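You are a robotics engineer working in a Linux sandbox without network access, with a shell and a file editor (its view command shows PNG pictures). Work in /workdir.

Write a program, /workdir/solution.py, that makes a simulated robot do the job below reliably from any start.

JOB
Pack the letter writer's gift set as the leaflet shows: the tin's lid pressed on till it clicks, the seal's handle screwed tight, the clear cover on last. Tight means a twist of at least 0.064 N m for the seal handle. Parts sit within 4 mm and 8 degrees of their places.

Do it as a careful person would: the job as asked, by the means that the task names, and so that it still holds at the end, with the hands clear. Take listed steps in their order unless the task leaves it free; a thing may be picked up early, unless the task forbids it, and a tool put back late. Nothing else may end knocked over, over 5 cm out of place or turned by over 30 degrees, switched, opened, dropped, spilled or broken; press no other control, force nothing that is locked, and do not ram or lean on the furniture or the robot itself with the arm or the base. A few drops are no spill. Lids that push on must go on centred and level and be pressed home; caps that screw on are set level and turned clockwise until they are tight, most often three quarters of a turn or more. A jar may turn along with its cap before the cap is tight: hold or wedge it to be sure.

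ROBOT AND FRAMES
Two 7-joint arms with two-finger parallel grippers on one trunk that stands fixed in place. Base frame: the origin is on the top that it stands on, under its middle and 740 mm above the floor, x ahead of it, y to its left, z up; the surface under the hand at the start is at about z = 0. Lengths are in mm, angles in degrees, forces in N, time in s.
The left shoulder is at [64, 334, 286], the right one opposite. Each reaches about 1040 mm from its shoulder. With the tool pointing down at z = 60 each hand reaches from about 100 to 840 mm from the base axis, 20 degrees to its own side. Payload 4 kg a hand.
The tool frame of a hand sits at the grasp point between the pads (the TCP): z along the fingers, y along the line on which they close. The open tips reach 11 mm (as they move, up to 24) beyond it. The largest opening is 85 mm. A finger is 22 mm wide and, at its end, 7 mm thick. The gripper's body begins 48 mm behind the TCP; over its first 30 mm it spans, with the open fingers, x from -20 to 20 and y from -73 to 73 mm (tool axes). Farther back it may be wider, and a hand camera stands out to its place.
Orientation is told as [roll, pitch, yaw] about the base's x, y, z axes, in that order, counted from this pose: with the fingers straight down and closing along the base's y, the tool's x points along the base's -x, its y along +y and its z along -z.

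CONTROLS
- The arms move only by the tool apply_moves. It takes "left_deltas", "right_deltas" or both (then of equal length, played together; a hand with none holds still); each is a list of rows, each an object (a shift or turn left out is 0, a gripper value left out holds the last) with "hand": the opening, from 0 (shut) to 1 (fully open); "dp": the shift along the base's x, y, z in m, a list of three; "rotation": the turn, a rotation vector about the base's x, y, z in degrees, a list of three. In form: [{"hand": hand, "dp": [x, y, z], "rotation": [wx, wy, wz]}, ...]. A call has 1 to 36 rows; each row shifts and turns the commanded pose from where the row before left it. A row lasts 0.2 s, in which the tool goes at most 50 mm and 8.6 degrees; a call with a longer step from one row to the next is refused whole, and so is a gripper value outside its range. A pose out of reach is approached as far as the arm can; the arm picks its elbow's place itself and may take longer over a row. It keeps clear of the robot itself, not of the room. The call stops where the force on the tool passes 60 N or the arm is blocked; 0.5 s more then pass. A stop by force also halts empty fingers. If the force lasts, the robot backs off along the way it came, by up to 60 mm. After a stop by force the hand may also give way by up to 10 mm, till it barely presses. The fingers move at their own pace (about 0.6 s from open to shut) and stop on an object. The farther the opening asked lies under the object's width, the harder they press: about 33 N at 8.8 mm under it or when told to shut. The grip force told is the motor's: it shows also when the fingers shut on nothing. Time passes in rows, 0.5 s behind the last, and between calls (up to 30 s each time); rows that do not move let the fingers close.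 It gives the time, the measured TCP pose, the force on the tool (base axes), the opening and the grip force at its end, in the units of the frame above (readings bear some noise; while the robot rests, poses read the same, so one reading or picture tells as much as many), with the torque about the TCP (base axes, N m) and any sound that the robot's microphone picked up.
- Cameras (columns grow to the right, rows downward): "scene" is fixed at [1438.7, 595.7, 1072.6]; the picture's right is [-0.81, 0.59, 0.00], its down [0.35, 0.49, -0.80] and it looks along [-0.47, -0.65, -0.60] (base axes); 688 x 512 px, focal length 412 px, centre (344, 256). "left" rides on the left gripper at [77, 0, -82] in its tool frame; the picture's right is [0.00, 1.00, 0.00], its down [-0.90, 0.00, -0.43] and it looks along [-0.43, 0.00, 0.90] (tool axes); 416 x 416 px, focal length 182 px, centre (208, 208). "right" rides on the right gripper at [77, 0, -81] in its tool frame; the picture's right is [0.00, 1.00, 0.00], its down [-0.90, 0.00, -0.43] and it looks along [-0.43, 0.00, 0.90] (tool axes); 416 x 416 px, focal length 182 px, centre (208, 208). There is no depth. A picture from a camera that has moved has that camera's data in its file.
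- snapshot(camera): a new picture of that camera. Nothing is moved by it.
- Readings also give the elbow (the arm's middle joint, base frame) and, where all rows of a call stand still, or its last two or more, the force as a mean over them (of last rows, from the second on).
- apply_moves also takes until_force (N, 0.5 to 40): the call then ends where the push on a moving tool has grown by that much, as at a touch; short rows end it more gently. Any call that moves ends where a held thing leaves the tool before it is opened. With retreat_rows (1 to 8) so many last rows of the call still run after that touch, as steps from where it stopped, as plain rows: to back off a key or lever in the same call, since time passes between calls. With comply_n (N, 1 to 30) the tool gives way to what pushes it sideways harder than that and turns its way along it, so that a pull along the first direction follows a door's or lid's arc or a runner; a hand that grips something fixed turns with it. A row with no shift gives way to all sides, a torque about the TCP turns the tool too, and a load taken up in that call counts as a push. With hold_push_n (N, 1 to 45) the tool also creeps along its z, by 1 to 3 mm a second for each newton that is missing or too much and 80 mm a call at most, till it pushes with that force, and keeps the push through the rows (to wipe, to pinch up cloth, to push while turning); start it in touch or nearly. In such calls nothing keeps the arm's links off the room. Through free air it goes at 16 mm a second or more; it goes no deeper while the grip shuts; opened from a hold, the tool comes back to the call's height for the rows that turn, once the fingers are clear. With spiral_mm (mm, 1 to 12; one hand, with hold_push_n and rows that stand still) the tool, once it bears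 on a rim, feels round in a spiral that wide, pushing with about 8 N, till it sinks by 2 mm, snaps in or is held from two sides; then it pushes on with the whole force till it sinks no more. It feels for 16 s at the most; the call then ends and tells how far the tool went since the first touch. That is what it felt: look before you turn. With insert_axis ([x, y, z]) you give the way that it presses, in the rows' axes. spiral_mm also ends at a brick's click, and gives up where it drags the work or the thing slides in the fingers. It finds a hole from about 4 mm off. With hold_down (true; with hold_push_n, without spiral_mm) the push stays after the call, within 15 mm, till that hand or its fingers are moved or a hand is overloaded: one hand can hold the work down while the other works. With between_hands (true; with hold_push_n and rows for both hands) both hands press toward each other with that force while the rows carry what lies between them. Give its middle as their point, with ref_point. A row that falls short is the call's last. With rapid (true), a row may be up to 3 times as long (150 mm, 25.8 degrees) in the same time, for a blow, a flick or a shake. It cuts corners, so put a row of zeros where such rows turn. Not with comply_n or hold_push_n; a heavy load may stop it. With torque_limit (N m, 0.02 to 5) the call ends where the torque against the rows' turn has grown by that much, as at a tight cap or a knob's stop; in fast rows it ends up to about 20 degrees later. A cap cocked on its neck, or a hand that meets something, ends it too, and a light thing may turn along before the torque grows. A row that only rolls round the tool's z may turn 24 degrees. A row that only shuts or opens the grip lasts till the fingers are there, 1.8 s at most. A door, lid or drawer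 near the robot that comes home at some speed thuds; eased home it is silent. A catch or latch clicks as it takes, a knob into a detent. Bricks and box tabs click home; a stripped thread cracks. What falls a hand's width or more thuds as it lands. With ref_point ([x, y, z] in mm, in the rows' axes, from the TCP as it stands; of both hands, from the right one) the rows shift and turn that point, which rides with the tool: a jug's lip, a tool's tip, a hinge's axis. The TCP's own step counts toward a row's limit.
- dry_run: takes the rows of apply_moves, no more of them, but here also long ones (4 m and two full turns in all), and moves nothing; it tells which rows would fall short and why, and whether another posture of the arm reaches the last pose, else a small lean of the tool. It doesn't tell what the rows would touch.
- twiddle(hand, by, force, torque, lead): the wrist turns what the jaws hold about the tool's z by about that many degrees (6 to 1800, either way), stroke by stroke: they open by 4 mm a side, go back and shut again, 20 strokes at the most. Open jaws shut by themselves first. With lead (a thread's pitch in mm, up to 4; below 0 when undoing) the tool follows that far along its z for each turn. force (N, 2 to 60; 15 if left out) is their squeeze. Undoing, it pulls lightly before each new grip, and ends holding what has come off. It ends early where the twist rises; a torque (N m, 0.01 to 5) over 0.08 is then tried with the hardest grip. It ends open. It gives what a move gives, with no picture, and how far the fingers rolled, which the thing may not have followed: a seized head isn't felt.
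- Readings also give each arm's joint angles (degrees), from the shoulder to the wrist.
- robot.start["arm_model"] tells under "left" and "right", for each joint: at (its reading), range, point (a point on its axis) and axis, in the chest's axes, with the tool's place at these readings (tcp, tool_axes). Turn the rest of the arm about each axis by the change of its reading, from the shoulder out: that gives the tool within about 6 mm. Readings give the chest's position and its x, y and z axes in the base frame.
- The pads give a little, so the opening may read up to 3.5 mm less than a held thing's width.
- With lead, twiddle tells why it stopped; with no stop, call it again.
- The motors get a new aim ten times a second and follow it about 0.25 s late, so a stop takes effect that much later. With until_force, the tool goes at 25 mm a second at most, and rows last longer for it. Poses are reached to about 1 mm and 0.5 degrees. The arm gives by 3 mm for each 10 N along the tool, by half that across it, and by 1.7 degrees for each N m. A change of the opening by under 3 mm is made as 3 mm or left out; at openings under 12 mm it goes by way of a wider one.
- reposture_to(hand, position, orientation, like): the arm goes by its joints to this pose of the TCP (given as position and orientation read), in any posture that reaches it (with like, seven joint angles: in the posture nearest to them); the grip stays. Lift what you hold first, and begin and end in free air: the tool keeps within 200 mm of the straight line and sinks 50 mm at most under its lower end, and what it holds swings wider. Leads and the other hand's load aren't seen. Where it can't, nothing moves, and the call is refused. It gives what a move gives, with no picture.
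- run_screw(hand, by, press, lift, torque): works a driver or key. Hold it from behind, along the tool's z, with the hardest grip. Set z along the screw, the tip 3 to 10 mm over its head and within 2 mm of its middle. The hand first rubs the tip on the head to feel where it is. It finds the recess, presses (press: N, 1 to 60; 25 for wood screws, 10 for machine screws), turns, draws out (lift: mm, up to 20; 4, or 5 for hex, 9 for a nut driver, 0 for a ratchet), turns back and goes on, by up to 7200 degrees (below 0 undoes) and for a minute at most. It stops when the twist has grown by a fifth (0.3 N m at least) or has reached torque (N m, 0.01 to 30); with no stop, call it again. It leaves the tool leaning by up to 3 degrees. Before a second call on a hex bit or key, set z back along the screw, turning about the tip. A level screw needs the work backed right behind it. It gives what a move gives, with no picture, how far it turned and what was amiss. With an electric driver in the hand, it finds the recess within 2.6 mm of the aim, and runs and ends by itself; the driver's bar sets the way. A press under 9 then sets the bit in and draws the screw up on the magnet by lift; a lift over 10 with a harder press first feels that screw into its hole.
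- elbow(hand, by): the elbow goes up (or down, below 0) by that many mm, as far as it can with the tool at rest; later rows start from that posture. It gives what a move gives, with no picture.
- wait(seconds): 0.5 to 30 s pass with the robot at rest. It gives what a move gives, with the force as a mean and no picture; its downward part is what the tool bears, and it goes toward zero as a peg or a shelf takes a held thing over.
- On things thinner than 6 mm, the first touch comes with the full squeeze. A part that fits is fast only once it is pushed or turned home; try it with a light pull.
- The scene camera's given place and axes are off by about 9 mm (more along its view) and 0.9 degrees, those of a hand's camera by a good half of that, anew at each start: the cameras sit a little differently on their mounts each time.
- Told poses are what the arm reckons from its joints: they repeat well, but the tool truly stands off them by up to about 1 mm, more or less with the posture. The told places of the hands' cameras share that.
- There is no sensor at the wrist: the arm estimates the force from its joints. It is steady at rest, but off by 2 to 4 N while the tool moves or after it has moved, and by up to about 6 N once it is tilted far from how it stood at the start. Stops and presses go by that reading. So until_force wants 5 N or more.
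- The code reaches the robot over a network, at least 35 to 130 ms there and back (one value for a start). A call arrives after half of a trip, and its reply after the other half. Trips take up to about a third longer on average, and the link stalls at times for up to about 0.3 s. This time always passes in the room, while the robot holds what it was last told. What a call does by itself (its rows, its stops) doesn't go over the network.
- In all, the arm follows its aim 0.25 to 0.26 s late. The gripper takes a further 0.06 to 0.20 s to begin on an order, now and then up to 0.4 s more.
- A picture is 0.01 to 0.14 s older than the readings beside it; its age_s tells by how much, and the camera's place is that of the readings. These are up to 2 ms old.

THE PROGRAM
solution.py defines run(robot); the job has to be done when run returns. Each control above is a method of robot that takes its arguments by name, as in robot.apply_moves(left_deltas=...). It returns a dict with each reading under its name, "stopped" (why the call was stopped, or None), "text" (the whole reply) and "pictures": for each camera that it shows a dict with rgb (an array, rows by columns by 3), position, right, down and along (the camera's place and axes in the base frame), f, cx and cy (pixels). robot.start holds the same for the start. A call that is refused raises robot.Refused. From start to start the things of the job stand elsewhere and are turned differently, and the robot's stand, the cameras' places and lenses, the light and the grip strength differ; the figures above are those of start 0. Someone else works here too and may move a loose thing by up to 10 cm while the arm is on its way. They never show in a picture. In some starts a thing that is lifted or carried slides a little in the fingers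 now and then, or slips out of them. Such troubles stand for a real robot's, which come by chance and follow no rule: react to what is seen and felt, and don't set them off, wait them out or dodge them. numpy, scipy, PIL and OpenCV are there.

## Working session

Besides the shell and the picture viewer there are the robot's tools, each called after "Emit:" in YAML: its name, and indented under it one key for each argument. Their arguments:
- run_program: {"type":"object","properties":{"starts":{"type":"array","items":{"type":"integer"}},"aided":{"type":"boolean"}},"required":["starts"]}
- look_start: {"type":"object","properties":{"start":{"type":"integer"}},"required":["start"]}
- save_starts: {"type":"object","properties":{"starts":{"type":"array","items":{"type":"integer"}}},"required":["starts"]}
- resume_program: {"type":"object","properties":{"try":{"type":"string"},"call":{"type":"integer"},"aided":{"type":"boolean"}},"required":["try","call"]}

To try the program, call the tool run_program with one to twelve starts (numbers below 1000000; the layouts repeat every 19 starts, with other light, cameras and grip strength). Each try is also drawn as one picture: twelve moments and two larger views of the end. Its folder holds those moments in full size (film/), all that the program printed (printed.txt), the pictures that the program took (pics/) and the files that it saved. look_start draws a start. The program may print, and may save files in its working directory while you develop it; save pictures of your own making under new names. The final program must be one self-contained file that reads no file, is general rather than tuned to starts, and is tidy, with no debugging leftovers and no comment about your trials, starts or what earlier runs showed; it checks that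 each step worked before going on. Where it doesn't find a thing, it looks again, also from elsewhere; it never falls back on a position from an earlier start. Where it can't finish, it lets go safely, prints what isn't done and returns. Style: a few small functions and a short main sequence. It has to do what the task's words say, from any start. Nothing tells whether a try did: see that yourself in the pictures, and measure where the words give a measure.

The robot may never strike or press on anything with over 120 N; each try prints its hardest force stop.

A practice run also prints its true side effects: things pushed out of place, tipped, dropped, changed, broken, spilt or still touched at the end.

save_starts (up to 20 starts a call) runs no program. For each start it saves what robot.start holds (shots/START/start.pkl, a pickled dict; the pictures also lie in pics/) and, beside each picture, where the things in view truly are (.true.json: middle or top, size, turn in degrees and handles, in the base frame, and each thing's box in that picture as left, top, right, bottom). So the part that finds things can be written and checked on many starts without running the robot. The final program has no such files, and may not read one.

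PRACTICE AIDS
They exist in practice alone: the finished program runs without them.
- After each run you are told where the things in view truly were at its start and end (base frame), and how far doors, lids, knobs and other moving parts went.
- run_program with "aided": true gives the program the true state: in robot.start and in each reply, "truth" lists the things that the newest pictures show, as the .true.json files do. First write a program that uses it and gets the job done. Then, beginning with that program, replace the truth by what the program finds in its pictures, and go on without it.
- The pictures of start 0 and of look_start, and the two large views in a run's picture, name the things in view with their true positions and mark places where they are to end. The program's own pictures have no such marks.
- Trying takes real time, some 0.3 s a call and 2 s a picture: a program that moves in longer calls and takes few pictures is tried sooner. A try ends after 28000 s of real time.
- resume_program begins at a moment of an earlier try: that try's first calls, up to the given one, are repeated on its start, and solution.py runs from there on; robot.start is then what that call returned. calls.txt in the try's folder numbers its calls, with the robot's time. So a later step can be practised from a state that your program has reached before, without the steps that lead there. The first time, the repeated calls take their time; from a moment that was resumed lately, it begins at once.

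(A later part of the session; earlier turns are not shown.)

```bash
cd /workdir/dev; cat p0_geom.py p1_set.py p2_hand.py
```

```text
"""Packs the letter writer's gift set as its leaflet shows.

Lengths are in mm, angles in degrees; a pose is a 4x4 matrix in the base frame.
The tray's frame has x toward its front (away from the leaflet) and its origin on the table.
"""
import itertools
import re
from contextlib import suppress
from dataclasses import dataclass, field, replace
from functools import cache, cached_property

import cv2
import numpy as np
from scipy.ndimage import maximum_filter1d
from scipy.spatial.transform import Rotation


# ---------------------------------------------------------------- geometry

def frame(x=0.0, y=0.0, z=0.0, yaw=0.0, pitch=0.0, roll=0.0):
    pose = np.eye(4)
    pose[:3, :3] = Rotation.from_euler("xyz", [roll, pitch, yaw], degrees=True).as_matrix()
    pose[:3, 3] = x, y, z
    return pose


DOWN = np.diag([-1.0, 1.0, -1.0, 1.0])
inv = np.linalg.inv


def apply(pose, points):
    return np.asarray(points, float) @ pose[:3, :3].T + pose[:3, 3]


def shifted(pose, x=0.0, y=0.0, z=0.0):
    return frame(x, y, z) @ pose


def at_height(pose, z):
    return shifted(pose, z=z - pose[2, 3])


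def nudged(pose, change):
    """The pose after a shift and a turn (rotation vector) in its own axes."""
    step = np.eye(4)
    step[:3, :3] = Rotation.from_rotvec(change[3:6], degrees=True).as_matrix()
    step[:3, 3] = change[:3]
    return pose @ step


def wrap(angle):
    return (angle + 180.0) % 360.0 - 180.0


def heading(vector):
    return np.degrees(np.arctan2(vector[1], vector[0]))


def gap(a, b):
    return np.linalg.norm(a[:2, 3] - b[:2, 3])


def tilt(pose):
    return np.degrees(np.arccos(np.clip(pose[2, 2], -1.0, 1.0)))


def tool_angles(pose):
    """Yaw, pitch and roll of a tool pose, as the robot tells them."""
    x, y, z = (pose @ DOWN)[:3, :3].T
    return np.array([heading(x), -np.degrees(np.arcsin(np.clip(x[2], -1.0, 1.0))), heading([z[2], y[2]])])


def between(start, goal, share):
    """The pose that lies a share of the way from start to goal."""
    change = inv(start) @ goal
    return nudged(start, share * np.r_[change[:3, 3], Rotation.from_matrix(change[:3, :3]).as_rotvec(degrees=True)])


def unit(vectors):
    return vectors / np.maximum(np.linalg.norm(vectors, axis=-1, keepdims=True), 1e-9)


def ring(radius, z, count=24):
    angle = np.arange(count) * 2 * np.pi / count
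    return np.c_[radius * np.cos(angle), radius * np.sin(angle), np.full(count, float(z))]


def lathe(*profile):
    """Corner points of a convex turned solid, given as (radius, height) pairs."""
    return np.vstack([ring(radius, z) for radius, z in profile])


def block(length, width, height, bevel=0.0):
    """Corner points of a box with rounded edges that stands on z = 0."""
    signs = np.array(list(itertools.product((-1, 1), repeat=3)))
    ball = np.array([v for v in itertools.product((0, 1), repeat=3) if any(v)], float)
    ball *= bevel / np.linalg.norm(ball, axis=1, keepdims=True)
    corner = np.array([length, width, height]) / 2 - bevel + ball
    return np.unique((signs[:, None] * corner).reshape(-1, 3), axis=0) + [0, 0, height / 2]


def lattice(*axes):
    return np.stack(np.meshgrid(*axes, indexing="ij"), -1).reshape(-1, len(axes)).astype(float)


def solve(misses, start, tolerance, stiffness, rounds=3):
    """Robust least squares; stiffness draws each unknown toward zero."""
    values, stiffness = np.array(start, float), np.square(stiffness) * np.ones(len(start))
    for _ in range(rounds):
        miss = misses(values)
        slopes = np.array([misses(values + 0.01 * axis) - miss for axis in np.eye(len(values))]) / 0.01
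        weighted = slopes / (1 + (miss / tolerance) ** 2)
        values -= np.linalg.solve(weighted @ slopes.T + np.diag(stiffness), weighted @ miss + stiffness * values)
    return values, misses(values)


# ---------------------------------------------------------------- the gift set

TRAY_SIZE, TRAY_TOP, POCKET_FLOOR, LEDGE = (150.0, 230.0), 20.0, 12.0, 8.0
BOTTLE_POCKETS = [(-45.0, -88.0 + 42.0 * i) for i in range(4)]
STICK_POCKETS = [(30.0, -98.0 + 29.0 * i) for i in range(4)]
TIN_POCKET, DIE_POCKET, POST = (-45.0, 86.0), (30.0, 28.0), (35.0, 84.0)
LEAFLET_SIZE, LEAFLET_LEAN, TALLEST = (420.0, 297.0), 27.5, 280.0
WORK_AREA = (-340.0, -480.0), (290.0, 560.0)        # corners in the tray's frame

# Ranges of hue, saturation and value in a picture that is evened out to TABLE_COLOUR.
TABLE_COLOUR = np.array([1.0, 0.89, 0.72])
COLOURS = {
    "table": (29, 43, 0.235, 0.37, 0.4, 1.35),
    "red": (345, 371, 0.36, 1, 0, 9),
    "pink": (340, 376, 0.17, 0.45, 0.7, 9),
    "orange": (14, 28, 0.5, 1, 1.0, 9),
    "amber": (14, 28, 0.62, 1, 0.4, 9),
    "brown": (13, 29, 0.34, 1, 0, 1.0),
    "gold": (35, 50, 0.52, 1, 0, 9),
    "nib": (34, 66, 0.41, 1, 0, 9),
    "glint": (44, 66, 0.1, 1, 1.3, 9),
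    "green": (62, 146, 0.12, 1, 0, 1.3),
    "teal": (146, 200, 0.15, 1, 0, 9),
    "blue": (205, 256, 0.1, 1, 0, 9),
    "purple": (257, 320, 0.12, 1, 0, 9),
    "black": (0, 360, 0, 0.24, 0, 0.68),
    "steel": (0, 360, 0, 0.22, 0.5, 9),
    "white": (20, 66, 0, 0.23, 1.1, 9),
}


@dataclass(eq=False)
class Shape:
    solids: list        # convex pieces as corner points; the part stands on z = 0
    size: tuple         # length, width, height
    turns: int          # how often it looks the same in a full turn; 0 if it is round
    widths: tuple       # between the fingers, across y and across x; one value for a round grip
    pinch: float        # height of the fingertips over its foot
    slack: float        # stopped farther over its place than this, it has caught on a rim
    waist: float = 0.0  # where on its axis it is taken when it lies; 0 if that makes no difference
    rests: tuple = (0,)     # tilts at which it lies still, the usual one first
    hole: float = 0.0   # radius of its bore
    clear: tuple = ()   # pieces that no picture shows

    @cached_property
    def bulk(self):
        """The middle of what pictures show of it."""
        return np.vstack(self.solids).mean(0)


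STICK = Shape([block(70, 15, 15, 1.0)], (70, 15, 15), 2, (15, 70), 6.5, 2.0)
BOTTLE = Shape([block(30, 30, 30, 3.0), lathe((11, 30), (11, 45), (10, 46))], (30, 30, 46), 4, (30, 30), 15, 3.5,
               waist=19, rests=(0, 90))
DIE = Shape([block(24, 24, 14, 0.5), lathe((3, 14), (3, 23))], (24, 24, 24), 4, (24, 24), 6.5, 2.0,
            waist=8, rests=(0, 90, 141))
TIN = Shape([lathe((18.7, 0), (18.7, 21))], (38, 38, 22), 0, (38,), 10, 3.5, waist=10.5, rests=(0, 90, 180))
LID = Shape([lathe((19.7, 0), (19.7, 9), (19, 10))], (40, 40, 10), 0, (40,), 2, 7.0)
HANDLE = Shape([lathe((9.5, 0), (9.5, 10)), lathe((7.5, 10), (7.5, 14)), lathe((7.5, 14), (12, 24), (12, 35), (6, 41))],
               (24, 24, 41), 0, (24,), 20, 2.0, waist=28.5, rests=(84, 0))
ROLL = Shape([lathe((21, 0), (21, 15))], (42, 42, 15), 0, (42,), 3, 6.0, waist=8, rests=(0, 90), hole=16.0)
COVER = Shape([block(155.2, 15.8, 0.4) + [0, 0, 67.3], lathe((11, 68), (12.9, 79), (12.9, 89), (11.5, 90.5))],
              (158, 238, 91), 2, (26,), 72, 5.0, clear=(block(158, 238, 68),))


@dataclass(eq=False)
class Part:
    name: str
    shape: Shape
    marks: list         # groups of colours of which one shows: the last group from all sides, the others from above
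    colours: tuple      # its other colours
    place: tuple        # of its foot, in the tray's frame
    pose: np.ndarray = None
    last_seen: np.ndarray = None
    packed: bool = False
    failed: list = field(default_factory=list)      # plans that went wrong

    def lose(self):
        self.last_seen, self.pose = self.last_seen if self.pose is None else self.middle(), None

    def all_colours(self):
        return [*self.colours, *itertools.chain(*self.marks)]

    def solids(self, pose=None):
        return [apply(self.pose if pose is None else pose, solid) for solid in (*self.shape.solids, *self.shape.clear)]

    def middle(self, pose=None):
        return apply(self.pose if pose is None else pose, [0, 0, self.shape.size[2] / 2])

    def centred(self, pose, spot):
        """The pose, shifted so that the part's bulk is at a spot."""
        return shifted(pose, *(spot - apply(pose, self.shape.bulk)))

    def on_table(self, pose):
        """The pose, raised or lowered so that the part touches the table."""
        return shifted(pose, z=-np.vstack(self.solids(pose))[:, 2].min())

    def lies(self):
        return self.shape.waist > 0 and tilt(self.pose) > 30

    def is_settled(self):
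        """Whether it rests on the table alone, as it would stay by itself."""
        return min(abs(tilt(self.pose) - rest) for rest in self.shape.rests) < 1 and np.allclose(
            self.pose, self.on_table(self.pose), atol=0.3)


def gift_set():
    """The parts in the leaflet's order."""
    brass, glass = ("gold", "glint"), ("black", "steel")
    parts = [Part(f"{colour} wax stick", STICK, [(colour,)], (), (*pocket, POCKET_FLOOR))
             for colour, pocket in zip(("red", "gold", "purple", "white"), STICK_POCKETS)]
    inks = (("blue",), glass), (("green",), glass), (("black",), glass), (("orange", "amber"), ("brown", "steel"))
    parts += [Part(f"{ink[0]} ink bottle", BOTTLE, [ink], colours, (*pocket, POCKET_FLOOR))
              for (ink, colours), pocket in zip(inks, BOTTLE_POCKETS)]
    parts += [Part("nib tin", TIN, [("nib", "glint"), ("steel",)], (), (*TIN_POCKET, POCKET_FLOOR)),
              Part("seal die", DIE, [brass], (), (*DIE_POCKET, POCKET_FLOOR)),
              Part("tin lid", LID, [("red",)], ("brown",), (*TIN_POCKET, 29.0)),
              Part("seal handle", HANDLE, [("brown",)], brass, (*DIE_POCKET, 31.0))]
    parts += [Part(f"{name} tape roll", ROLL, [(colour,)], (), (*POST, TRAY_TOP + 15.0 * i))
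              for i, (name, colour) in enumerate((("teal", "teal"), ("pink", "pink"), ("yellow", "gold")))]
    return parts + [Part("clear cover", COVER, [brass], ("red", "pink"), (0.0, 0.0, LEDGE))]


@dataclass
class Bench:
    """What is known about the table and the things on it."""
    hands: list
    parts: list = field(default_factory=gift_set)
    tray: np.ndarray = None
    leaflet: np.ndarray = None      # on its lower edge, z up along the sheet

    def known(self):
        return [part for part in self.parts if part.pose is not None]

    def missing(self):
        return [part for part in self.parts if part.pose is None]

    def beneath(self, part):
        """The parts that this one is put on."""
        return [other for other in self.parts if other.place[:2] == part.place[:2] and other.place < part.place]

    def place(self, part):
        return self.tray @ frame(*part.place)

    def beside_tray(self, points):
        """How far points lie outside the tray's outline."""
        return np.max(np.abs(apply(inv(self.tray), points)[..., :2]) - np.divide(TRAY_SIZE, 2), axis=-1)

    def has_room(self, part, pose):
        """Whether a pose is possible: what reaches down to the table can't also reach into the tray."""
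        corners = np.vstack(part.solids(pose))
        low = corners[corners[:, 2] < TRAY_TOP - 4]
        return corners[:, 2].min() > 4 or part.shape is COVER or self.beside_tray(low).min() > -2

    def in_work_area(self, point):
        local = apply(inv(self.tray), point)[:2]
        return np.array_equal(local, np.clip(local, *WORK_AREA))

    def move_tray(self, pose):
        for part in self.parts:
            if part.packed:
                part.pose = pose @ inv(self.tray) @ part.pose
        self.tray = pose

    def tray_solids(self):
        return [apply(self.tray, block(*np.add(TRAY_SIZE, wider), height))
                for wider, height in ((10, LEDGE), (2, TRAY_TOP))]

    def post_solid(self):
        return apply(self.tray @ frame(*POST), lathe((14, TRAY_TOP), (14, 62)))

    def fixtures(self):
        """Convex solids round the camera mast, the arms' feet and the leaflet, which stands like a tent."""
        solids = [lathe((52, 0), (52, 45)), lathe((20, 0), (20, 800)), block(186, 54, 47) + [-17, 0, 45]]
        solids += [lathe((50, 0), (50, 340)) + [*hand.shoulder[:2], 0] for hand in self.hands]
        if self.leaflet is not None:
            width, height = LEAFLET_SIZE
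            backward = -0.61 * unit(self.leaflet[:3, 0] * [1, 1, 0])
            for up in np.arange(0, height, 5.0):
                front = apply(self.leaflet, lattice([2], (-width / 2 - 2, width / 2 + 2), [up]))
                solids.append(np.vstack([front, front + (height + 10 - up) * backward]) + [0, 0, 5])
        return solids


# ---------------------------------------------------------------- the hands

FULL_OPENING, CAMERA_AHEAD = 85.0, 77.0
UPPER_ARM, FOREARM, WRIST_TO_TCP = 420.8, 314.3, 309.5
BRISK, CAREFUL, CREEPING = 46.0, 22.0, 3.5      # mm in a row
PLAIN_POSTURE = [-20, 20, 0, 70, 0, 90, 0]      # joint angles with the elbow up and the hand at home


class Trouble(Exception):
    """A step went wrong; the caller looks again and decides what to do."""


def tip_reach(opening):
    """How far the fingertips stand beyond the TCP."""
    return np.sqrt(57.0 ** 2 - (opening / 2 - 5.4) ** 2) - 32.4


@cache
def finger_points(opening):
    """Points on the two fingers and their links, in the tool's frame."""
    tip, inner = tip_reach(opening), opening / 2
    sections = [(tip - back, 11.0, inner, inner + thick)
                for back, thick in ((0, 7), (6, 7), (12, 7.5), (19, 9), (25, 13), (31, 17), (38, 21))]
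    sections += [(tip - 48, 19.0, inner, inner + 28), (-38.0, 20.0, inner / 2, 44 + opening / 3)]
    return np.vstack([lattice(np.linspace(-x, x, 5), side * np.linspace(near, far, 3), [z])
                      for z, x, near, far in sections for side in (-1, 1)])


BODY_POINTS = np.vstack([lattice((-20, 0, 20), np.linspace(-73, 73, 11), (-48, -78)),
                         *[ring(54, -back, 16) for back in (74, 105, 150, 200, 250, 310)],
                         lattice((45, 60, 80, 100), (-25, 0, 25), (-68, -90, -115))])


@dataclass
class Load:
    part: Part
    width: float
    hold: np.ndarray        # the part's pose in the tool's frame


def stepped(poses, step):
    """The way through the poses, with one pose for each row."""
    way = poses[:1]
    for start, goal in zip(poses, poses[1:]):
        turn = np.degrees(Rotation.from_matrix((inv(start) @ goal)[:3, :3]).magnitude())
        count = int(np.ceil(max(np.linalg.norm((goal - start)[:3, 3]) / (step + 2), turn / 8.2, 1)))
        way += [between(start, goal, (i + 1) / count) for i in range(count)]
    return way


class Hand:
    """One arm with its gripper and camera."""

    def __init__(self, robot, side):
        self.robot, self.side = robot, side
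        model = robot.start["arm_model"][side]
        self.shoulder = np.array([*model["point"][0][:2], robot.start["chest position"][2]])
        self.spin = -np.sign(np.dot(model["axis"][6], np.array(model["tool_axes"])[2]))
        self.home = self.from_polar(450.0, 20.0 * np.sign(self.shoulder[1]), 380.0, 0.0)
        self.mount, self.table_colour, self.tray_colour = np.zeros(6), None, None
        self.jaws, self.load, self.clicked = FULL_OPENING, None, False
        self.read(robot.start)
        self.aim = self.pose

    def wrist(self, pose):
        return apply(pose, [0, 0, -WRIST_TO_TCP]) - self.shoulder

    def polar(self, pose):
        """The wrist's distance and bearing from the shoulder, the height, the last joint's turn, pitch and roll."""
        wrist, (yaw, pitch, roll) = self.wrist(pose), tool_angles(pose)
        near = self.last_joint if pose is self.aim else 0.0
        turn = near + wrap(yaw - heading(wrist) - 180.0 - near)
        return np.array([np.hypot(*wrist[:2]), heading(wrist), pose[2, 3], turn, pitch, roll])

    def from_polar(self, radius, bearing, z, turn, pitch=0.0, roll=0.0):
        axes = frame(yaw=bearing + 180.0 + turn, pitch=pitch, roll=roll) @ DOWN
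        wrist = apply(frame(*self.shoulder, bearing), [radius, 0, 0])
        return shifted(axes, *(wrist + WRIST_TO_TCP * axes[:3, 2])[:2], z)

    def swing(self, start, goal, bulge, step):
        """Poses that take the wrist round the shoulder, farther out by bulge halfway."""
        first, last = self.polar(start), self.polar(goal)

        def poses(count):
            return [self.from_polar(*(first + share * (last - first) + np.sin(np.pi * share) * bulge * np.eye(6)[0]))
                    for share in np.linspace(0, 1, count + 1)]
        return poses(int(np.ceil(8 * max(np.max([gap(a, b) for a, b in itertools.pairwise(poses(8))]) / step,
                                         np.linalg.norm((last - first)[3:] + [(last - first)[1], 0, 0]) / 64, 0.1))))

    def reaches(self, pose):
        """Whether the arm gets to a pose, and keeps off the camera mast."""
        wrist = self.wrist(pose)
        along = np.clip(-self.shoulder[:2] @ wrist[:2] / (wrist[:2] @ wrist[:2]), 0, 1)
        return (245 < np.linalg.norm(wrist) < 725 and np.hypot(*wrist[:2]) > 150
                and np.hypot(*(self.shoulder + along * wrist)[:2]) > 95)

    def to_elbow(self, pose):
        """The direction from the wrist to the elbow, with the elbow up."""
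        wrist = self.wrist(pose)
        reach = np.linalg.norm(wrist)
        bend = np.arccos(np.clip((FOREARM ** 2 + reach ** 2 - UPPER_ARM ** 2) / (2 * FOREARM * reach), -1, 1))
        rise = bend - np.arcsin(wrist[2] / reach)
        return np.r_[-np.cos(rise) * unit(wrist[:2]), np.sin(rise)]

    def strain(self, pose):
        """How awkward a tool pose is for the arm; infinite where it can't be had."""
        wrist, turn = self.wrist(pose), abs(self.polar(pose)[3])
        if turn > 155 or not self.reaches(pose):
            return np.inf
        reach, inward = np.linalg.norm(wrist), max(-unit(wrist[:2]) @ pose[:2, 2], 0)
        droop = np.cross(self.to_elbow(pose), pose[:3, 2]) @ unit(np.cross(wrist, [0, 0, 1]))     # 0: wrist straight
        return ((turn / 100) ** 4 + (max(reach - 600, 0) / 70) ** 2 + (max(340 - reach, 0) / 60) ** 2
                + 12 * inward ** 4 + np.clip(2.5 - 10 * droop, 0, 3))

    def forearm(self, pose):
        """Points under the forearm, for as far as the elbow may drift aside: the farther, the more the tool leans."""
        wrist = self.wrist(pose)
        drifts = Rotation.from_rotvec(np.outer((-1, 0, 1), unit(wrist)) * (25 + 0.7 * tilt(pose @ DOWN)), degrees=True)
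        middles = self.shoulder + wrist + np.kron([[60], [130], [200], [270]], drifts.apply(self.to_elbow(pose)))
        return (middles[middles[:, 2] < TALLEST + 80, None] + ring(55, -40, 8)).reshape(-1, 3)

    def hull(self, pose, opening):
        """Points on the fingers, the gripper's body and the forearm."""
        fingers, body = apply(pose, finger_points(round(opening))), apply(pose, BODY_POINTS) - [0, 0, 5]
        return np.vstack([fingers, body, self.forearm(pose)])

    def read(self, reply):
        roll, pitch, yaw = reply[f"{self.side}_orientation"]
        self.pose = frame(*reply[f"{self.side}_position"], yaw, pitch, roll) @ DOWN
        self.opening = reply[f"{self.side}_opening"]
        self.elbow = np.array(reply[f"{self.side}_elbow"]) - self.shoulder
        joints = reply[f"{self.side}_joint angles"]
        self.last_joint, self.flipped = self.spin * joints[6], abs(joints[2]) > 100 or joints[5] < 0

    def call(self, control, **arguments):
        """Uses a control that moves the arm, and follows the hand and its load; returns the reply."""
        try:
            reply = getattr(self.robot, control)(**arguments)
        except self.robot.Refused as refusal:
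            raise Trouble(f"the {self.side} hand refused: {refusal}") from refusal
        self.read(reply)
        self.clicked |= any(sound in reply["text"].partition("heard")[2] for sound in ("snap", "click"))
        if reply["stopped"] or np.linalg.norm((self.pose - self.aim)[:3, 3]) > 15:
            self.aim = self.pose
        if load := self.load:
            load.part.pose = self.pose @ load.hold
            if reply[f"{self.side}_gripper_force"] < 5 or "left the tool" in reply["text"]:
                load.part.lose()
                self.load = None
                self.grip(load.width + 6)
                raise Trouble("it slipped out of the fingers")
        return reply

    def rows(self, way):
        """Rows along the way, in whole tenths so that no rounding error adds up."""
        rows, position, axes = [], way[0][:3, 3], Rotation.from_matrix(way[0][:3, :3])
        for pose in way[1:]:
            shift = np.round(pose[:3, 3] - position, 1)
            turn = np.round((Rotation.from_matrix(pose[:3, :3]) * axes.inv()).as_rotvec(degrees=True), 1)
            position, axes = position + shift, Rotation.from_rotvec(turn, degrees=True) * axes
            rows.append({"hand": self.jaws / FULL_OPENING, "dp": (shift / 1000).tolist(), "rotation": turn.tolist()})
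        return {f"{self.side}_deltas": rows}

    def play(self, poses, step=BRISK, **options):
        """Moves through the poses; returns why it stopped, or None."""
        way = stepped([self.aim, *poses], step)
        in_free_air = len(way) > 2 and not options
        count = 6 if in_free_air and max(tilt(pose @ DOWN) for pose in way) > 20 else 36
        for first in range(0, len(way) - 1, count):
            piece = way[first:first + count + 1]
            self.aim = piece[-1]
            if stopped := self.call("apply_moves", **self.rows(piece), **options)["stopped"]:
                return stopped
            if in_free_air:
                self.lift_elbow()
        return None

    def move(self, *poses):
        """Moves through free air, and makes sure of getting there."""
        for way in (poses, poses[-1:], poses[-1:]):
            stopped = self.play(way, CAREFUL if self.load else BRISK)
            miss = np.linalg.norm((self.pose - poses[-1])[:3, 3])
            if stopped or miss > 15:
                break
            if miss < 2.5:
                self.aim = between(self.aim, self.pose, 0.4)
                return
        self.aim = self.pose
        raise Trouble(f"the {self.side} hand did not get there ({stopped or 'it fell short'})")

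    def feel(self, pose):
        """Creeps to a pose, or until it touches; returns how far over it the tool stays."""
        self.play([pose], CREEPING, until_force=7.0)
        self.aim = at_height(self.pose, self.aim[2, 3])
        return self.pose[2, 3] - pose[2, 3]

    def grip(self, opening):
        self.jaws = float(np.clip(opening, 0.0, FULL_OPENING))
        self.play([self.aim])

    def lift_elbow(self):
        """Brings the elbow back up if it has drifted aside, as it does most of all under a leaning tool."""
        if abs(unit(np.cross(self.wrist(self.pose), [0, 0, 1])) @ self.elbow) > 110:
            self.call("elbow", hand=self.side, by=250)

    def unflip(self):
        """At home, brings a shoulder or wrist that has flipped over back to the plain posture."""
        with suppress(Trouble):
            self.call("reposture_to", hand=self.side, position=self.home[:3, 3].tolist(),
                      orientation=tool_angles(self.home)[::-1].tolist(), like=PLAIN_POSTURE)
        self.aim = self.pose

    def can_follow(self, poses):
        way = [self.aim, *poses[::-len(poses) // 35][::-1]]
        try:
            return "every row is in reach" in self.robot.dry_run(**self.rows(way))["text"]
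        except self.robot.Refused:
            return False

    def look(self):
        return View(self.robot.snapshot(camera=self.side)["pictures"][self.side], self)
```

```bash
cd /workdir/dev; cat p3_view.py p4_parts.py
```

```text
# ---------------------------------------------------------------- pictures

class View:
    """A picture of a hand's camera, with the camera's place corrected by the hand's calibration."""

    def __init__(self, picture, hand):
        self.hand, self.tool, self.opening = hand, hand.pose, hand.opening
        self.told = np.eye(4)
        self.told[:3] = np.array([picture[key] for key in ("right", "down", "along", "position")]).T
        self.focal, self.centre = picture["f"], np.array([picture["cx"], picture["cy"]]) - 0.5
        self.rgb = cv2.GaussianBlur(np.asarray(picture["rgb"], np.float32), (0, 0), 0.7)
        self.calibrate(hand.mount)

    def calibrate(self, mount):
        self.camera = nudged(self.told, mount)
        self.eye = self.camera[:3, 3]

    def project(self, points):
        local = (points - self.eye) @ self.camera[:3, :3]
        return self.centre + self.focal * local[..., :2] / np.maximum(local[..., 2:], 1.0)

    def ground(self, pixels, z=0.0):
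        """Where the rays through the pixels meet the level z."""
        slope = (np.asarray(pixels, float) - self.centre) / self.focal
        rays = np.concatenate([slope, np.ones_like(slope[..., :1])], -1) @ self.camera[:3, :3].T
        return self.eye + rays * (z - self.eye[2]) / np.minimum(rays[..., 2:], -1e-3)

    def mask(self, solids, grow=0):
        """The pixels that convex solids cover."""
        mask = np.zeros(self.rgb.shape[:2], np.uint8)
        for solid in solids:
            pixels = self.project(solid[(solid - self.eye) @ self.camera[:3, 2] > 15])
            if len(pixels) > 2:
                cv2.fillConvexPoly(mask, cv2.convexHull(np.round(pixels * 8).astype(np.int32)), 1, shift=3)
        return grown(mask, grow)

    @cached_property
    def free(self):
        """The pixels that the hand's own gripper does not hide."""
        points = apply(self.tool, finger_points(round(self.opening))).reshape(-1, 2, 15, 3)
        hidden = self.mask(points[first:first + 2, side].reshape(-1, 3)
                           for side in (0, 1) for first in range(len(points) - 1))
        hidden[320:] = hidden[0] = hidden[:, [0, -1]] = True
        return ~grown(hidden, 2)

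    @cached_property
    def hsv(self):
        """Hue, saturation and value, evened out so that the table has TABLE_COLOUR everywhere."""
        ratio, cast = self.compare(self.hand.table_colour)
        is_table = (np.exp(-(cast / 0.05) ** 2) * self.free)[..., None]
        near = cv2.GaussianBlur(np.dstack([ratio * is_table, is_table]).astype(np.float32), (0, 0), 22) + 0.02
        evened = ratio * near[..., 3:] / near[..., :3] * TABLE_COLOUR
        return cv2.cvtColor(evened.astype(np.float32), cv2.COLOR_RGB2HSV)

    def compare(self, colour):
        """Each pixel's ratio to a colour, and how far it is from being that colour in some light or shade."""
        ratio = (self.rgb + 4) / (colour + 4)
        return ratio, np.where(ratio.mean(2) > 0.5, np.ptp(ratio, axis=2) / ratio.mean(2), 1.0)

    def coloured(self, *names):
        h, s, v = np.moveaxis(self.hsv, 2, 0)
        return np.any([((h - h0) % 360 <= h1 - h0) & (s0 <= s) & (s <= s1) & (v0 <= v) & (v <= v1)
                       for h0, h1, s0, s1, v0, v1 in map(COLOURS.get, names)], axis=0)


def grown(mask, pixels):
    """The mask made wider, or narrower for a count below zero."""
    kernel = cv2.getStructuringElement(cv2.MORPH_ELLIPSE, (2 * abs(pixels) + 1,) * 2)
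    return (cv2.dilate if pixels > 0 else cv2.erode)(mask.astype(np.uint8), kernel) > 0


def sample(image, pixels, mode=cv2.INTER_LINEAR):
    pixels = np.clip(pixels, -1e4, 1e4).astype(np.float32)
    if pixels.ndim == 2:
        return sample(image, pixels[None], mode)[0]
    return cv2.remap(image, pixels[..., 0], pixels[..., 1], mode)


def within(mask, pixels):
    return sample(mask.view(np.uint8), pixels, cv2.INTER_NEAREST) > 0


def find_steps(image, pixels, normals, reach, level):
    """Looks along each normal for the steepest rise in level(colours); returns its pixel and its strength."""
    along = np.arange(-reach - 1.0, reach + 1.01, 0.25)
    profile = level(sample(image, pixels[:, None] + along[:, None] * normals[:, None], cv2.INTER_CUBIC))
    response, along = profile[:, 4:] - profile[:, :-4], along[2:-2]
    best = response.argmax(1)
    inner = np.clip(best, 2, len(along) - 3)
    before, peak, after = (response[np.arange(len(best)), inner + k] for k in (-2, 0, 2))
    offset = along[inner] + 0.25 * (before - after) / np.minimum(before - 2 * peak + after, -1e-3)
    return pixels + np.clip(offset, -reach, reach)[:, None] * normals, np.where(best == inner, peak, 0.0)


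def contrast(colours):
    """The greatest difference so far from the colour at which each row begins."""
    return np.maximum.accumulate(np.linalg.norm(colours - colours[:, :1], axis=2), axis=1)


def rectangle_rim(x, y, length, width, spacing=5.0):
    """Points on a level rectangle's sides with their outward normals."""
    rims = []
    for axis, sign in itertools.product((0, 1), (-1, 1)):
        half, across = (length / 2, width / 2)[axis], (width / 2, length / 2)[axis] - 2.5
        rim = np.zeros((int(2 * across / spacing) + 1, 4))
        rim[:, axis], rim[:, 1 - axis], rim[:, 2 + axis] = sign * half, np.linspace(-across, across, len(rim)), sign
        rims.append(rim + [x, y, 0, 0])
    return np.vstack(rims)


class Rims:
    """Level edges at a height z, as rows of a point and a normal along which level(colours) rises there."""

    def __init__(self, rows, z, level):
        self.points, self.normals = np.c_[rows[:, :2], np.full(len(rows), z)], np.c_[rows[:, 2:], np.zeros(len(rows))]
        self.level = level

    def match(self, view, free, pose, reach):
        """Pairs the points with the edges that a picture shows near them."""
        pixels = view.project(apply(pose, self.points))
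        along = view.project(apply(pose, self.points + 0.1 * np.cross([0, 0, 1], self.normals))) - pixels
        onto = view.project(apply(pose, self.points + 0.1 * self.normals)) - pixels
        normals = unit(along[:, ::-1] * [1, -1])
        normals *= np.sign((normals * onto).sum(1, keepdims=True))
        found, strength = find_steps(view.rgb, pixels, normals, reach, self.level)
        good = (strength > 5) & within(free, pixels)
        return self.points[good], found[good], normals[good]


def tray_rims():
    """The edges of the tray's top, with normals that point onto the bright top."""
    circle = ring(1.0, 0)[:, :2]
    rows = np.vstack([rectangle_rim(0, 0, *TRAY_SIZE) * [1, 1, -1, -1], rectangle_rim(*DIE_POCKET, 25.8, 25.8),
                      *[rectangle_rim(*pocket, 31.7, 31.7) for pocket in BOTTLE_POCKETS],
                      *[rectangle_rim(*pocket, 71.8, 16.8) for pocket in STICK_POCKETS],
                      np.c_[TIN_POCKET + 19.7 * circle, circle]])
    return Rims(rows, TRAY_TOP, lambda colours: colours.mean(2))


def thin_line(length, width, z, mix):
    """A line round a rectangle that stands out in a mix of red, green and blue."""
    def level(colours):
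        return np.cumsum(colours @ mix - np.median(colours @ mix, axis=1, keepdims=True), axis=1) / 4
    return Rims(rectangle_rim(0, 0, length, width), z, level)


TRAY_RIMS = tray_rims()
GILT_RIM, WHITE_EDGE = thin_line(156.5, 236.5, 4.2, [1, 0, -1]), thin_line(152.9, 232.9, 67.1, [0, 0, 1])


def pixel_misses(view, pose, points, found, normals):
    """How far points of a thing show from the edges that they are paired with."""
    return ((view.project(apply(pose, points)) - found) * normals).sum(1)


def level_change(x, y, yaw):
    return np.array([x, y, 0, 0, 0, yaw])


def fit_tray(views, tray, reaches, mount=None, hiding=()):
    """Fits the tray's pose, and the camera's mount if one is given; also tells what share of the rims fits."""
    def misses(unknown):
        moved = nudged(tray, level_change(*unknown[:3]))
        if mount is not None:
            for view in views:
                view.calibrate(unknown[3:])
        return np.concatenate([pixel_misses(view, moved, *match) for view, match in zip(views, matches)])

    unknown = np.zeros(3) if mount is None else np.r_[np.zeros(3), mount]
    stiffness = [0.3, 0.3, 3.0] if mount is None else [0.1, 0.1, 0.3, 0.4, 0.4, 0.4, 3.0, 3.0, 3.0]
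    frees = [view.free & ~view.mask(hiding, 1) for view in views]
    for reach in reaches:
        moved = nudged(tray, level_change(*unknown[:3]))
        matches = [TRAY_RIMS.match(view, free, moved, reach) for view, free in zip(views, frees)]
        unknown, miss = solve(misses, unknown, reach / 5, stiffness)
    shown = sum(within(free, view.project(apply(moved, TRAY_RIMS.points))).sum() for view, free in zip(views, frees))
    return nudged(tray, level_change(*unknown[:3])), unknown[3:], np.sum(np.abs(miss) < 0.6) / max(shown, 80)


def fit_cover(view, pose):
    """The clear cover's pose near the given one, from its gilt rim and white edge; unchanged if they don't show."""
    def misses(change):
        return np.concatenate([pixel_misses(view, nudged(pose, change), *match) for match in matches])

    fits = [(110, pose)]
    for change in lattice((0, -6, 6), (0, -6, 6), (0, -4), [0], [0], (0, -4, 4)):
        for reach in (8, 6, 4, 3, 2.5):
            matches = [line.match(view, view.free, nudged(pose, change), reach) for line in (GILT_RIM, WHITE_EDGE)]
            change, miss = solve(misses, change, reach / 4, 0.05)
        fits.append((np.sum(np.abs(miss) < 0.7), nudged(pose, change)))
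    return max(fits, key=lambda fit: fit[0])[1]


def tray_pattern(scale):
    """The tray's top as seen from above: bright, with dark pockets."""
    pattern = np.zeros((170, 250), np.float32)
    pattern[10:160, 10:240] = 1
    pockets = [(p, 32, 32) for p in BOTTLE_POCKETS] + [(p, 72, 17) for p in STICK_POCKETS] + [(DIE_POCKET, 26, 26)]
    for (x, y), length, width in pockets:
        top, left = int(85 + x - length / 2), int(125 + y - width / 2)
        pattern[top:top + length, left:left + width] = 0
    for (x, y), radius in ((TIN_POCKET, 20), (POST, 14)):
        cv2.circle(pattern, (int(125 + y), int(85 + x)), radius, 0, -1)
    return cv2.resize(pattern, None, fx=1 / scale, fy=1 / scale, interpolation=cv2.INTER_AREA)


def search_tray(view, scale=3.0, count=6):
    """The poses of the best few matches for the tray anywhere in a picture."""
    pattern, grey, finds, poses = tray_pattern(scale), view.rgb.mean(2), [], []
    span = np.arange(-480, 480, scale)
    plane = lattice(span, span, [TRAY_TOP]).reshape(len(span), len(span), 3)
    for yaw in range(0, 360, 4):
        points = apply(frame(*view.ground([208, 150])[:2], 0, yaw), plane)
        top = sample(grey, view.project(points))
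        likeness = cv2.matchTemplate(np.where(top > 0, top, 100).astype(np.float32), pattern, cv2.TM_CCOEFF_NORMED)
        for _ in range(3):
            row, column = np.unravel_index(likeness.argmax(), likeness.shape)
            middle = points[row + pattern.shape[0] // 2, column + pattern.shape[1] // 2]
            finds.append((likeness[row, column], frame(*middle[:2], 0, yaw)))
            cv2.circle(likeness, (int(column), int(row)), 6, -1, -1)
    for _, pose in sorted(finds, key=lambda find: -find[0]):
        if len(poses) < count and all(gap(pose, other) > 15 or pose[:, 0] @ other[:, 0] < 0.96 for other in poses):
            poses.append(pose)
    return poses


def learn_colours(views, tray):
    """Notes the colours that a hand's camera gives to the tray's top and to the table round it."""
    def colour_at(points):
        pixels = [view.project(apply(tray, points)) for view in views]
        colours = np.vstack([sample(view.rgb, spots)[within(view.free, spots)] for view, spots in zip(views, pixels)])
        brightness = colours.mean(1, keepdims=True)
        return np.median(colours / brightness, axis=0) * np.median(brightness)

    hand, rim = views[0].hand, rectangle_rim(0, 0, TRAY_SIZE[0] + 70, TRAY_SIZE[1] + 70)
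    hand.table_colour = colour_at(rim[:, :3] * [1, 1, 0])
    hand.tray_colour = colour_at(TRAY_RIMS.points + 4 * TRAY_RIMS.normals)


def find_leaflet(views, tray):
    """The leaflet's pose: paper, which is paler than the table, within its edges and none beyond them."""
    width, height = LEAFLET_SIZE
    along, up = np.linspace(-0.48, 0.48, 30) * width, np.linspace(0.03, 0.6, 12) * height
    inside = np.vstack([lattice([0], along, [5]), lattice([0], (5 - width / 2, width / 2 - 5), up)])
    outside = np.vstack([lattice([5], along, [-5]), lattice([0], (-5 - width / 2, width / 2 + 5), up)])
    best = np.array([-140.0, 0.0, 0.0])
    for steps in ((8, 8, 2.5), (2, 1, 0.7)):
        trials = best + lattice(np.arange(-8, 9), np.arange(-18, 19), np.arange(-6, 7)) * steps
        poses = [tray @ frame(x, y, 0, yaw, -LEAFLET_LEAN) for x, y, yaw in trials]
        inner, outer = (np.array([apply(pose, points) for pose in poses]) for points in (inside, outside))
        score = np.zeros(len(poses))
        for view in views:
            pale = np.clip((0.26 - view.hsv[..., 1]) / 0.06, 0, 1)
            a, b = view.project(inner), view.project(outer)
            score += ((sample(pale, a) - sample(pale, b)) * within(view.free, a) * within(view.free, b)).sum(1)
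        best = trials[score.argmax()]
    return poses[score.argmax()]


# ---------------------------------------------------------------- the parts in pictures

LIKE_ENOUGH, MERIT_ENOUGH, WORTH_A_TRY = 0.55, 1.15, 0.6

# How stiffly a fit holds the shifts along and the turns about the base's axes.
RESTING = np.array([0.02, 0.02, 1e3, 1e3, 1e3, 0.02])
FALLEN = np.array([0.05, 0.05, 0.05, 0.04, 0.04, 0.02])
PLUMB = np.array([1e3, 1e3, 0.05, 1e3, 1e3, 0.3])


def hidden(bench, view, part):
    """The pixels that other things cover; a small part covers only those that show its colours."""
    mask = view.mask([*bench.fixtures(), bench.post_solid()], 2)
    for other in bench.known():
        if other is not part and (covered := view.mask(other.solids(), 2)).any():
            mask |= covered if other.shape is COVER else covered & grown(view.coloured(*other.all_colours()), 1)
    return mask


class Sight:
    """What one view can tell about one part."""

    def __init__(self, bench, view, part):
        self.view, self.part = view, part
        self.tray_top = view.mask([apply(bench.tray, block(*TRAY_SIZE, 0) + [0, 0, TRAY_TOP])])
        tray_sides = view.mask(bench.tray_solids(), 2) & ~grown(self.tray_top, -1)
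        bare_tray = self.tray_top & (view.compare(view.hand.tray_colour)[1] < 0.04)
        self.free = view.free & ~tray_sides & ~hidden(bench, view, part)
        self.marks = [view.coloured(*group) & ~bare_tray for group in part.marks]
        self.own = view.coloured(*part.all_colours()) & ~bare_tray
        self.evidence = np.select([self.own, bare_tray | view.coloured("table")], [1.0, 0.0], 0.45).astype(np.float32)

    def sees_top(self, pose):
        return bool(apply(inv(pose), self.view.eye)[2] > self.part.shape.size[2])

    def silhouette(self, pose):
        """The pixels that the part covers, without what lies under the tray's top."""
        shape = self.part.shape
        solids = [apply(pose, solid) for solid in shape.solids]
        mask = self.view.mask(solids)
        if (mask & self.tray_top).any():
            mask &= ~self.tray_top | self.view.mask(np.maximum(solid, [-np.inf, -np.inf, TRAY_TOP])
                                                    for solid in solids if solid[:, 2].max() > TRAY_TOP)
        if shape.hole:
            mask &= ~self.view.mask([apply(pose, ring(shape.hole, shape.size[2] * self.sees_top(pose)))])
        return mask

    def shown(self, pose):
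        """The share of the part that would be in view."""
        return within(self.free, self.view.project(apply(pose, np.vstack(self.part.shape.solids)))).mean()

    def likeness(self, pose, spill=1.5, marked=True):
        """Near 1 if the part's colours fill its silhouette and end at its outline, and if its marks show."""
        mask = self.silhouette(pose)
        inside, around = grown(mask, -1) & self.free, grown(mask, 4) & ~grown(mask, 1) & self.free
        if inside.sum() < 12 or not around.any():
            return 0.0
        amiss = 1 - min(self.marks[-1][inside].mean() / 0.12, 1.0)
        amiss += sum(self.misplaced(mark & inside, pose) for mark in self.marks[:-1])
        return self.evidence[inside].mean() - spill * self.own[around].mean() - 0.6 * marked * amiss

    def misplaced(self, mark, pose):
        """Near 0 if a mark shows in the middle of the part's top, as far as that faces the camera, and nowhere else."""
        length, _, height = self.part.shape.size
        facing = np.clip(unit(apply(inv(pose), self.view.eye) - [0, 0, height])[2] / 0.6, 0, 1)
        top = self.view.mask([apply(pose, ring(0.4 * length, height - 3))] * self.sees_top(pose)) & self.free
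        lacking = facing * max(1 - np.sum(mark & top) / max(0.2 * top.sum(), 1), 0)
        return lacking + np.sum(mark & ~top) / max(mark.sum(), 0.12 * self.silhouette(pose).sum())

    def steps(self, pose, reach):
        """Points in view on the part's outline, the steps in the picture near them, their normals and strengths."""
        points, normals = map(np.vstack, zip(*[outline(self.view, solid, pose) for solid in self.part.shape.solids]))
        pixels = self.view.project(apply(pose, points))
        if reach > 2:
            found, strength = find_steps(cv2.blur(self.evidence, (3, 3)), pixels, -normals, reach, lambda own: 50 * own)
        else:
            found, strength = find_steps(self.view.rgb, pixels, -normals, reach, contrast)
        sunk = within(self.tray_top, pixels) & (apply(pose, points)[:, 2] < TRAY_TOP - 1)
        seen = within(self.free, pixels) & ~sunk & ~within(self.silhouette(pose), pixels + 2 * normals)
        return points[seen], found[seen], normals[seen], strength[seen]

    def edges(self, pose, reach):
        *pairs, strength = self.steps(pose, reach)
        return [column[strength > 5] for column in pairs]

    def agreement(self, pose):
        """The share of the part's outline that lies on steps in the picture."""
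        points, found, _, strength = self.steps(pose, 2)
        miss = np.linalg.norm(self.view.project(apply(pose, points)) - found, axis=1)
        return np.sum((strength > 5) / (1 + miss ** 4)) / max(len(miss), 10)

    def blobs(self):
        """The middle of each patch of the part's colours, with its area."""
        for mask in (self.own,) if np.array_equal(self.own, self.marks[0]) else (self.own, self.marks[0]):
            patches = grown(grown(mask & self.free, 1), -1).astype(np.uint8)
            for left, top, width, height, area in cv2.connectedComponentsWithStats(patches)[2][1:]:
                if area > 25:
                    yield np.array([left + (width - 1) / 2, top + (height - 1) / 2]), area


def outline(view, solid, pose, count=64):
    """Points of a convex solid that lie on its outline, with their outward normals in the picture."""
    pixels = view.project(apply(pose, solid))
    order = cv2.convexHull(pixels.astype(np.float32), returnPoints=False)[:, 0]
    order = np.r_[order, order[0]]
    sides = np.diff(pixels[order], axis=0)
    ends = np.r_[0, np.cumsum(np.linalg.norm(sides, axis=1))]
    along = np.arange(0.5, ends[-1], max(ends[-1] / count, 1.5))
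    points = np.column_stack([np.interp(along, ends, column) for column in solid[order].T])
    return points, unit(sides[np.searchsorted(ends, along) - 1][:, ::-1] * [1, -1])


def fit_part(sights, pose, stiffness, reaches=(6, 3, 2, 1.5)):
    """The pose near the given one whose outline best matches the pictures."""
    pivot = frame(*apply(pose, sights[0].part.shape.bulk))

    def changed(change):
        return nudged(pivot, change) @ inv(pivot) @ pose

    def misses(change):
        moved = changed(change)
        return change[6] + np.concatenate([pixel_misses(sight.view, moved, *match)
                                           for sight, match in zip(sights, matches)])

    change = np.zeros(7)    # shift, turn, and by how many pixels the part looks swollen
    for reach in reaches:
        matches = [sight.edges(changed(change), reach) for sight in sights]
        change, _ = solve(misses, change * [1, 1, 1, 1, 1, 1, 0], reach / 2.5, np.r_[stiffness, 1.0])
    return changed(change)


def judge(sights, pose, stiffness, reaches=(6, 3, 2, 1.5)):
    """Fits a pose to the sights that show it; gives (likeness, pose)."""
    sights = [sight for sight in sights if sight.shown(pose) > 0.6]
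    if not sights:
        return 0.0, pose
    pose = fit_part(sights, pose, stiffness, reaches)
    return np.mean([sight.likeness(pose) * (sight.shown(pose) > 0.5) for sight in sights]), pose


def likely_rests(part):
    """The tilts to try for a part: the one that it has, the usual one, or all if it has gone astray."""
    if part.pose is not None:
        return [min(part.shape.rests, key=lambda rest: abs(rest - tilt(part.pose)))]
    return part.shape.rests[:1] if part.last_seen is None else part.shape.rests


def resting_attitudes(part, rest):
    """Poses that lay the part on z = 0 at a tilt, turned all ways."""
    turns = part.shape.turns
    yaws = range(0, 360, 15) if rest else range(0, 360 // turns if turns else 1, 10)
    return [part.on_table(frame(yaw=yaw, pitch=rest)) for yaw in yaws]


def tumbled_attitudes(part):
    """Poses that tip the part any way in which it may have come to lie."""
    turns, tilts = part.shape.turns, range(30, max(*part.shape.rests, 30) + 10, 30)
    tips = [frame(yaw=way, pitch=tipped) @ frame(yaw=-way) for tipped in tilts for way in range(0, 360, 30)]
    return [tip @ frame(yaw=yaw) for tip in (np.eye(4), *tips) for yaw in range(0, 360 // turns if turns else 1, 30)]


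def resting_finds(bench, sights):
    """Poses on the table that explain patches of the part's colours, as (likeness, pose)."""
    part = sights[0].part
    finds = [] if part.pose is None else [judge(sights, part.pose, RESTING)]
    for sight, rest in itertools.product(sights, likely_rests(part)):
        attitudes = resting_attitudes(part, rest)
        for pixel, area in sight.blobs():
            spot = sight.view.ground(pixel, TRAY_TOP)
            if not bench.in_work_area(spot) or bench.beside_tray(spot) < 0:
                continue
            height = apply(attitudes[0], part.shape.bulk)[2]
            poses = [part.centred(attitude, sight.view.ground(pixel, height)) for attitude in attitudes]
            if not 0.12 < area / max(sight.silhouette(poses[0]).sum(), 1) < 4:
                continue
            if len(sights) > 1 and any(likeness > 0.8 and gap(poses[0], pose) < 8 and abs(tilt(pose) - rest) < 1
                                       for likeness, pose in finds):
                continue
            finds += [judge(sights, pose, RESTING) for pose in sorted(poses, key=sight.likeness)[-2:]
                      if sight.likeness(pose) > 0.2]
    return finds


def find_parts(bench, parts, views):
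    """Gives each part the best pose on the table that no better match takes; the cover first, as it hides others."""
    for group in ([part for part in parts if part.shape is COVER], [part for part in parts if part.shape is not COVER]):
        finds = [(likeness, part, pose) for part in group
                 for likeness, pose in resting_finds(bench, [Sight(bench, view, part) for view in views])]
        for part in group:
            part.lose()
        for likeness, part, pose in sorted(finds, key=lambda find: -find[0]):
            taken = any(other.pose is not None and np.linalg.norm(other.middle() - part.middle(pose)) < 20
                        for other in group)
            if likeness > LIKE_ENOUGH and part.pose is None and not taken:
                part.pose = pose


def hot_spots(sights, centre, count=3):
    """The points round a centre at which all views most show a patch of the part's colours."""
    shape, span = sights[0].part.shape, np.arange(-160, 161, 4)
    points = lattice(span + centre[0], span + centre[1], np.arange(-12, 50, 3) + shape.bulk[2])
    votes = 0.0
    for sight in sights:
        scale = sight.view.focal / (sight.view.eye[2] - TRAY_TOP)
        filling = round(1.2 * shape.hole * scale)
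        masks = sight.own & sight.free, sight.marks[0] & sight.free
        patches = np.mean([grown(grown(mask, filling), -filling) for mask in masks], 0)
        peaks = cv2.GaussianBlur(patches, (0, 0), 14 * scale) - cv2.GaussianBlur(patches, (0, 0), 42 * scale)
        votes += sample(peaks, sight.view.project(points).reshape(len(span), -1, 2)).ravel()
    for _ in range(count):
        spot = points[votes.argmax()]
        votes[np.linalg.norm((points - spot)[:, :2], axis=1) < 30] = -1.0
        yield spot


def fallen_finds(bench, sights, centre):
    """Poses of a part that may lie any way up, on the tray or leaning on something, as (merit, pose)."""
    def best_fits(poses, stiffness, bonus):
        poses = sorted(poses, key=lambda pose: sum(sight.likeness(pose) for sight in sights))[-6:]
        for likeness, pose in (judge(sights, pose, stiffness, (9, 6, 3, 3, 2, 1.5)) for pose in poses):
            if bench.has_room(part, pose):
                yield likeness + np.mean([sight.agreement(pose) for sight in sights]) + bonus, pose

    part = sights[0].part
    for spot in filter(bench.in_work_area, hot_spots(sights, centre)):
        yield from best_fits([part.centred(attitude, spot) for attitude in tumbled_attitudes(part)], FALLEN, 0.0)
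        levels = (POCKET_FLOOR, TRAY_TOP) if bench.beside_tray(spot) < 0 else (0.0,)
        for level, rest in itertools.product(levels, part.shape.rests):
            poses = [at_height(part.centred(pose, spot), level + pose[2, 3]) for pose in resting_attitudes(part, rest)]
            yield from best_fits(poses, RESTING, 0.15)


def find_fallen(bench, part, views, centre, enough):
    """Gives the part the best pose round a centre, if that has merit enough."""
    part.lose()
    finds = fallen_finds(bench, [Sight(bench, view, part) for view in views], centre)
    merit, pose = max(finds, key=lambda find: find[0], default=(0.0, None))
    part.pose = pose if merit > enough else None
```

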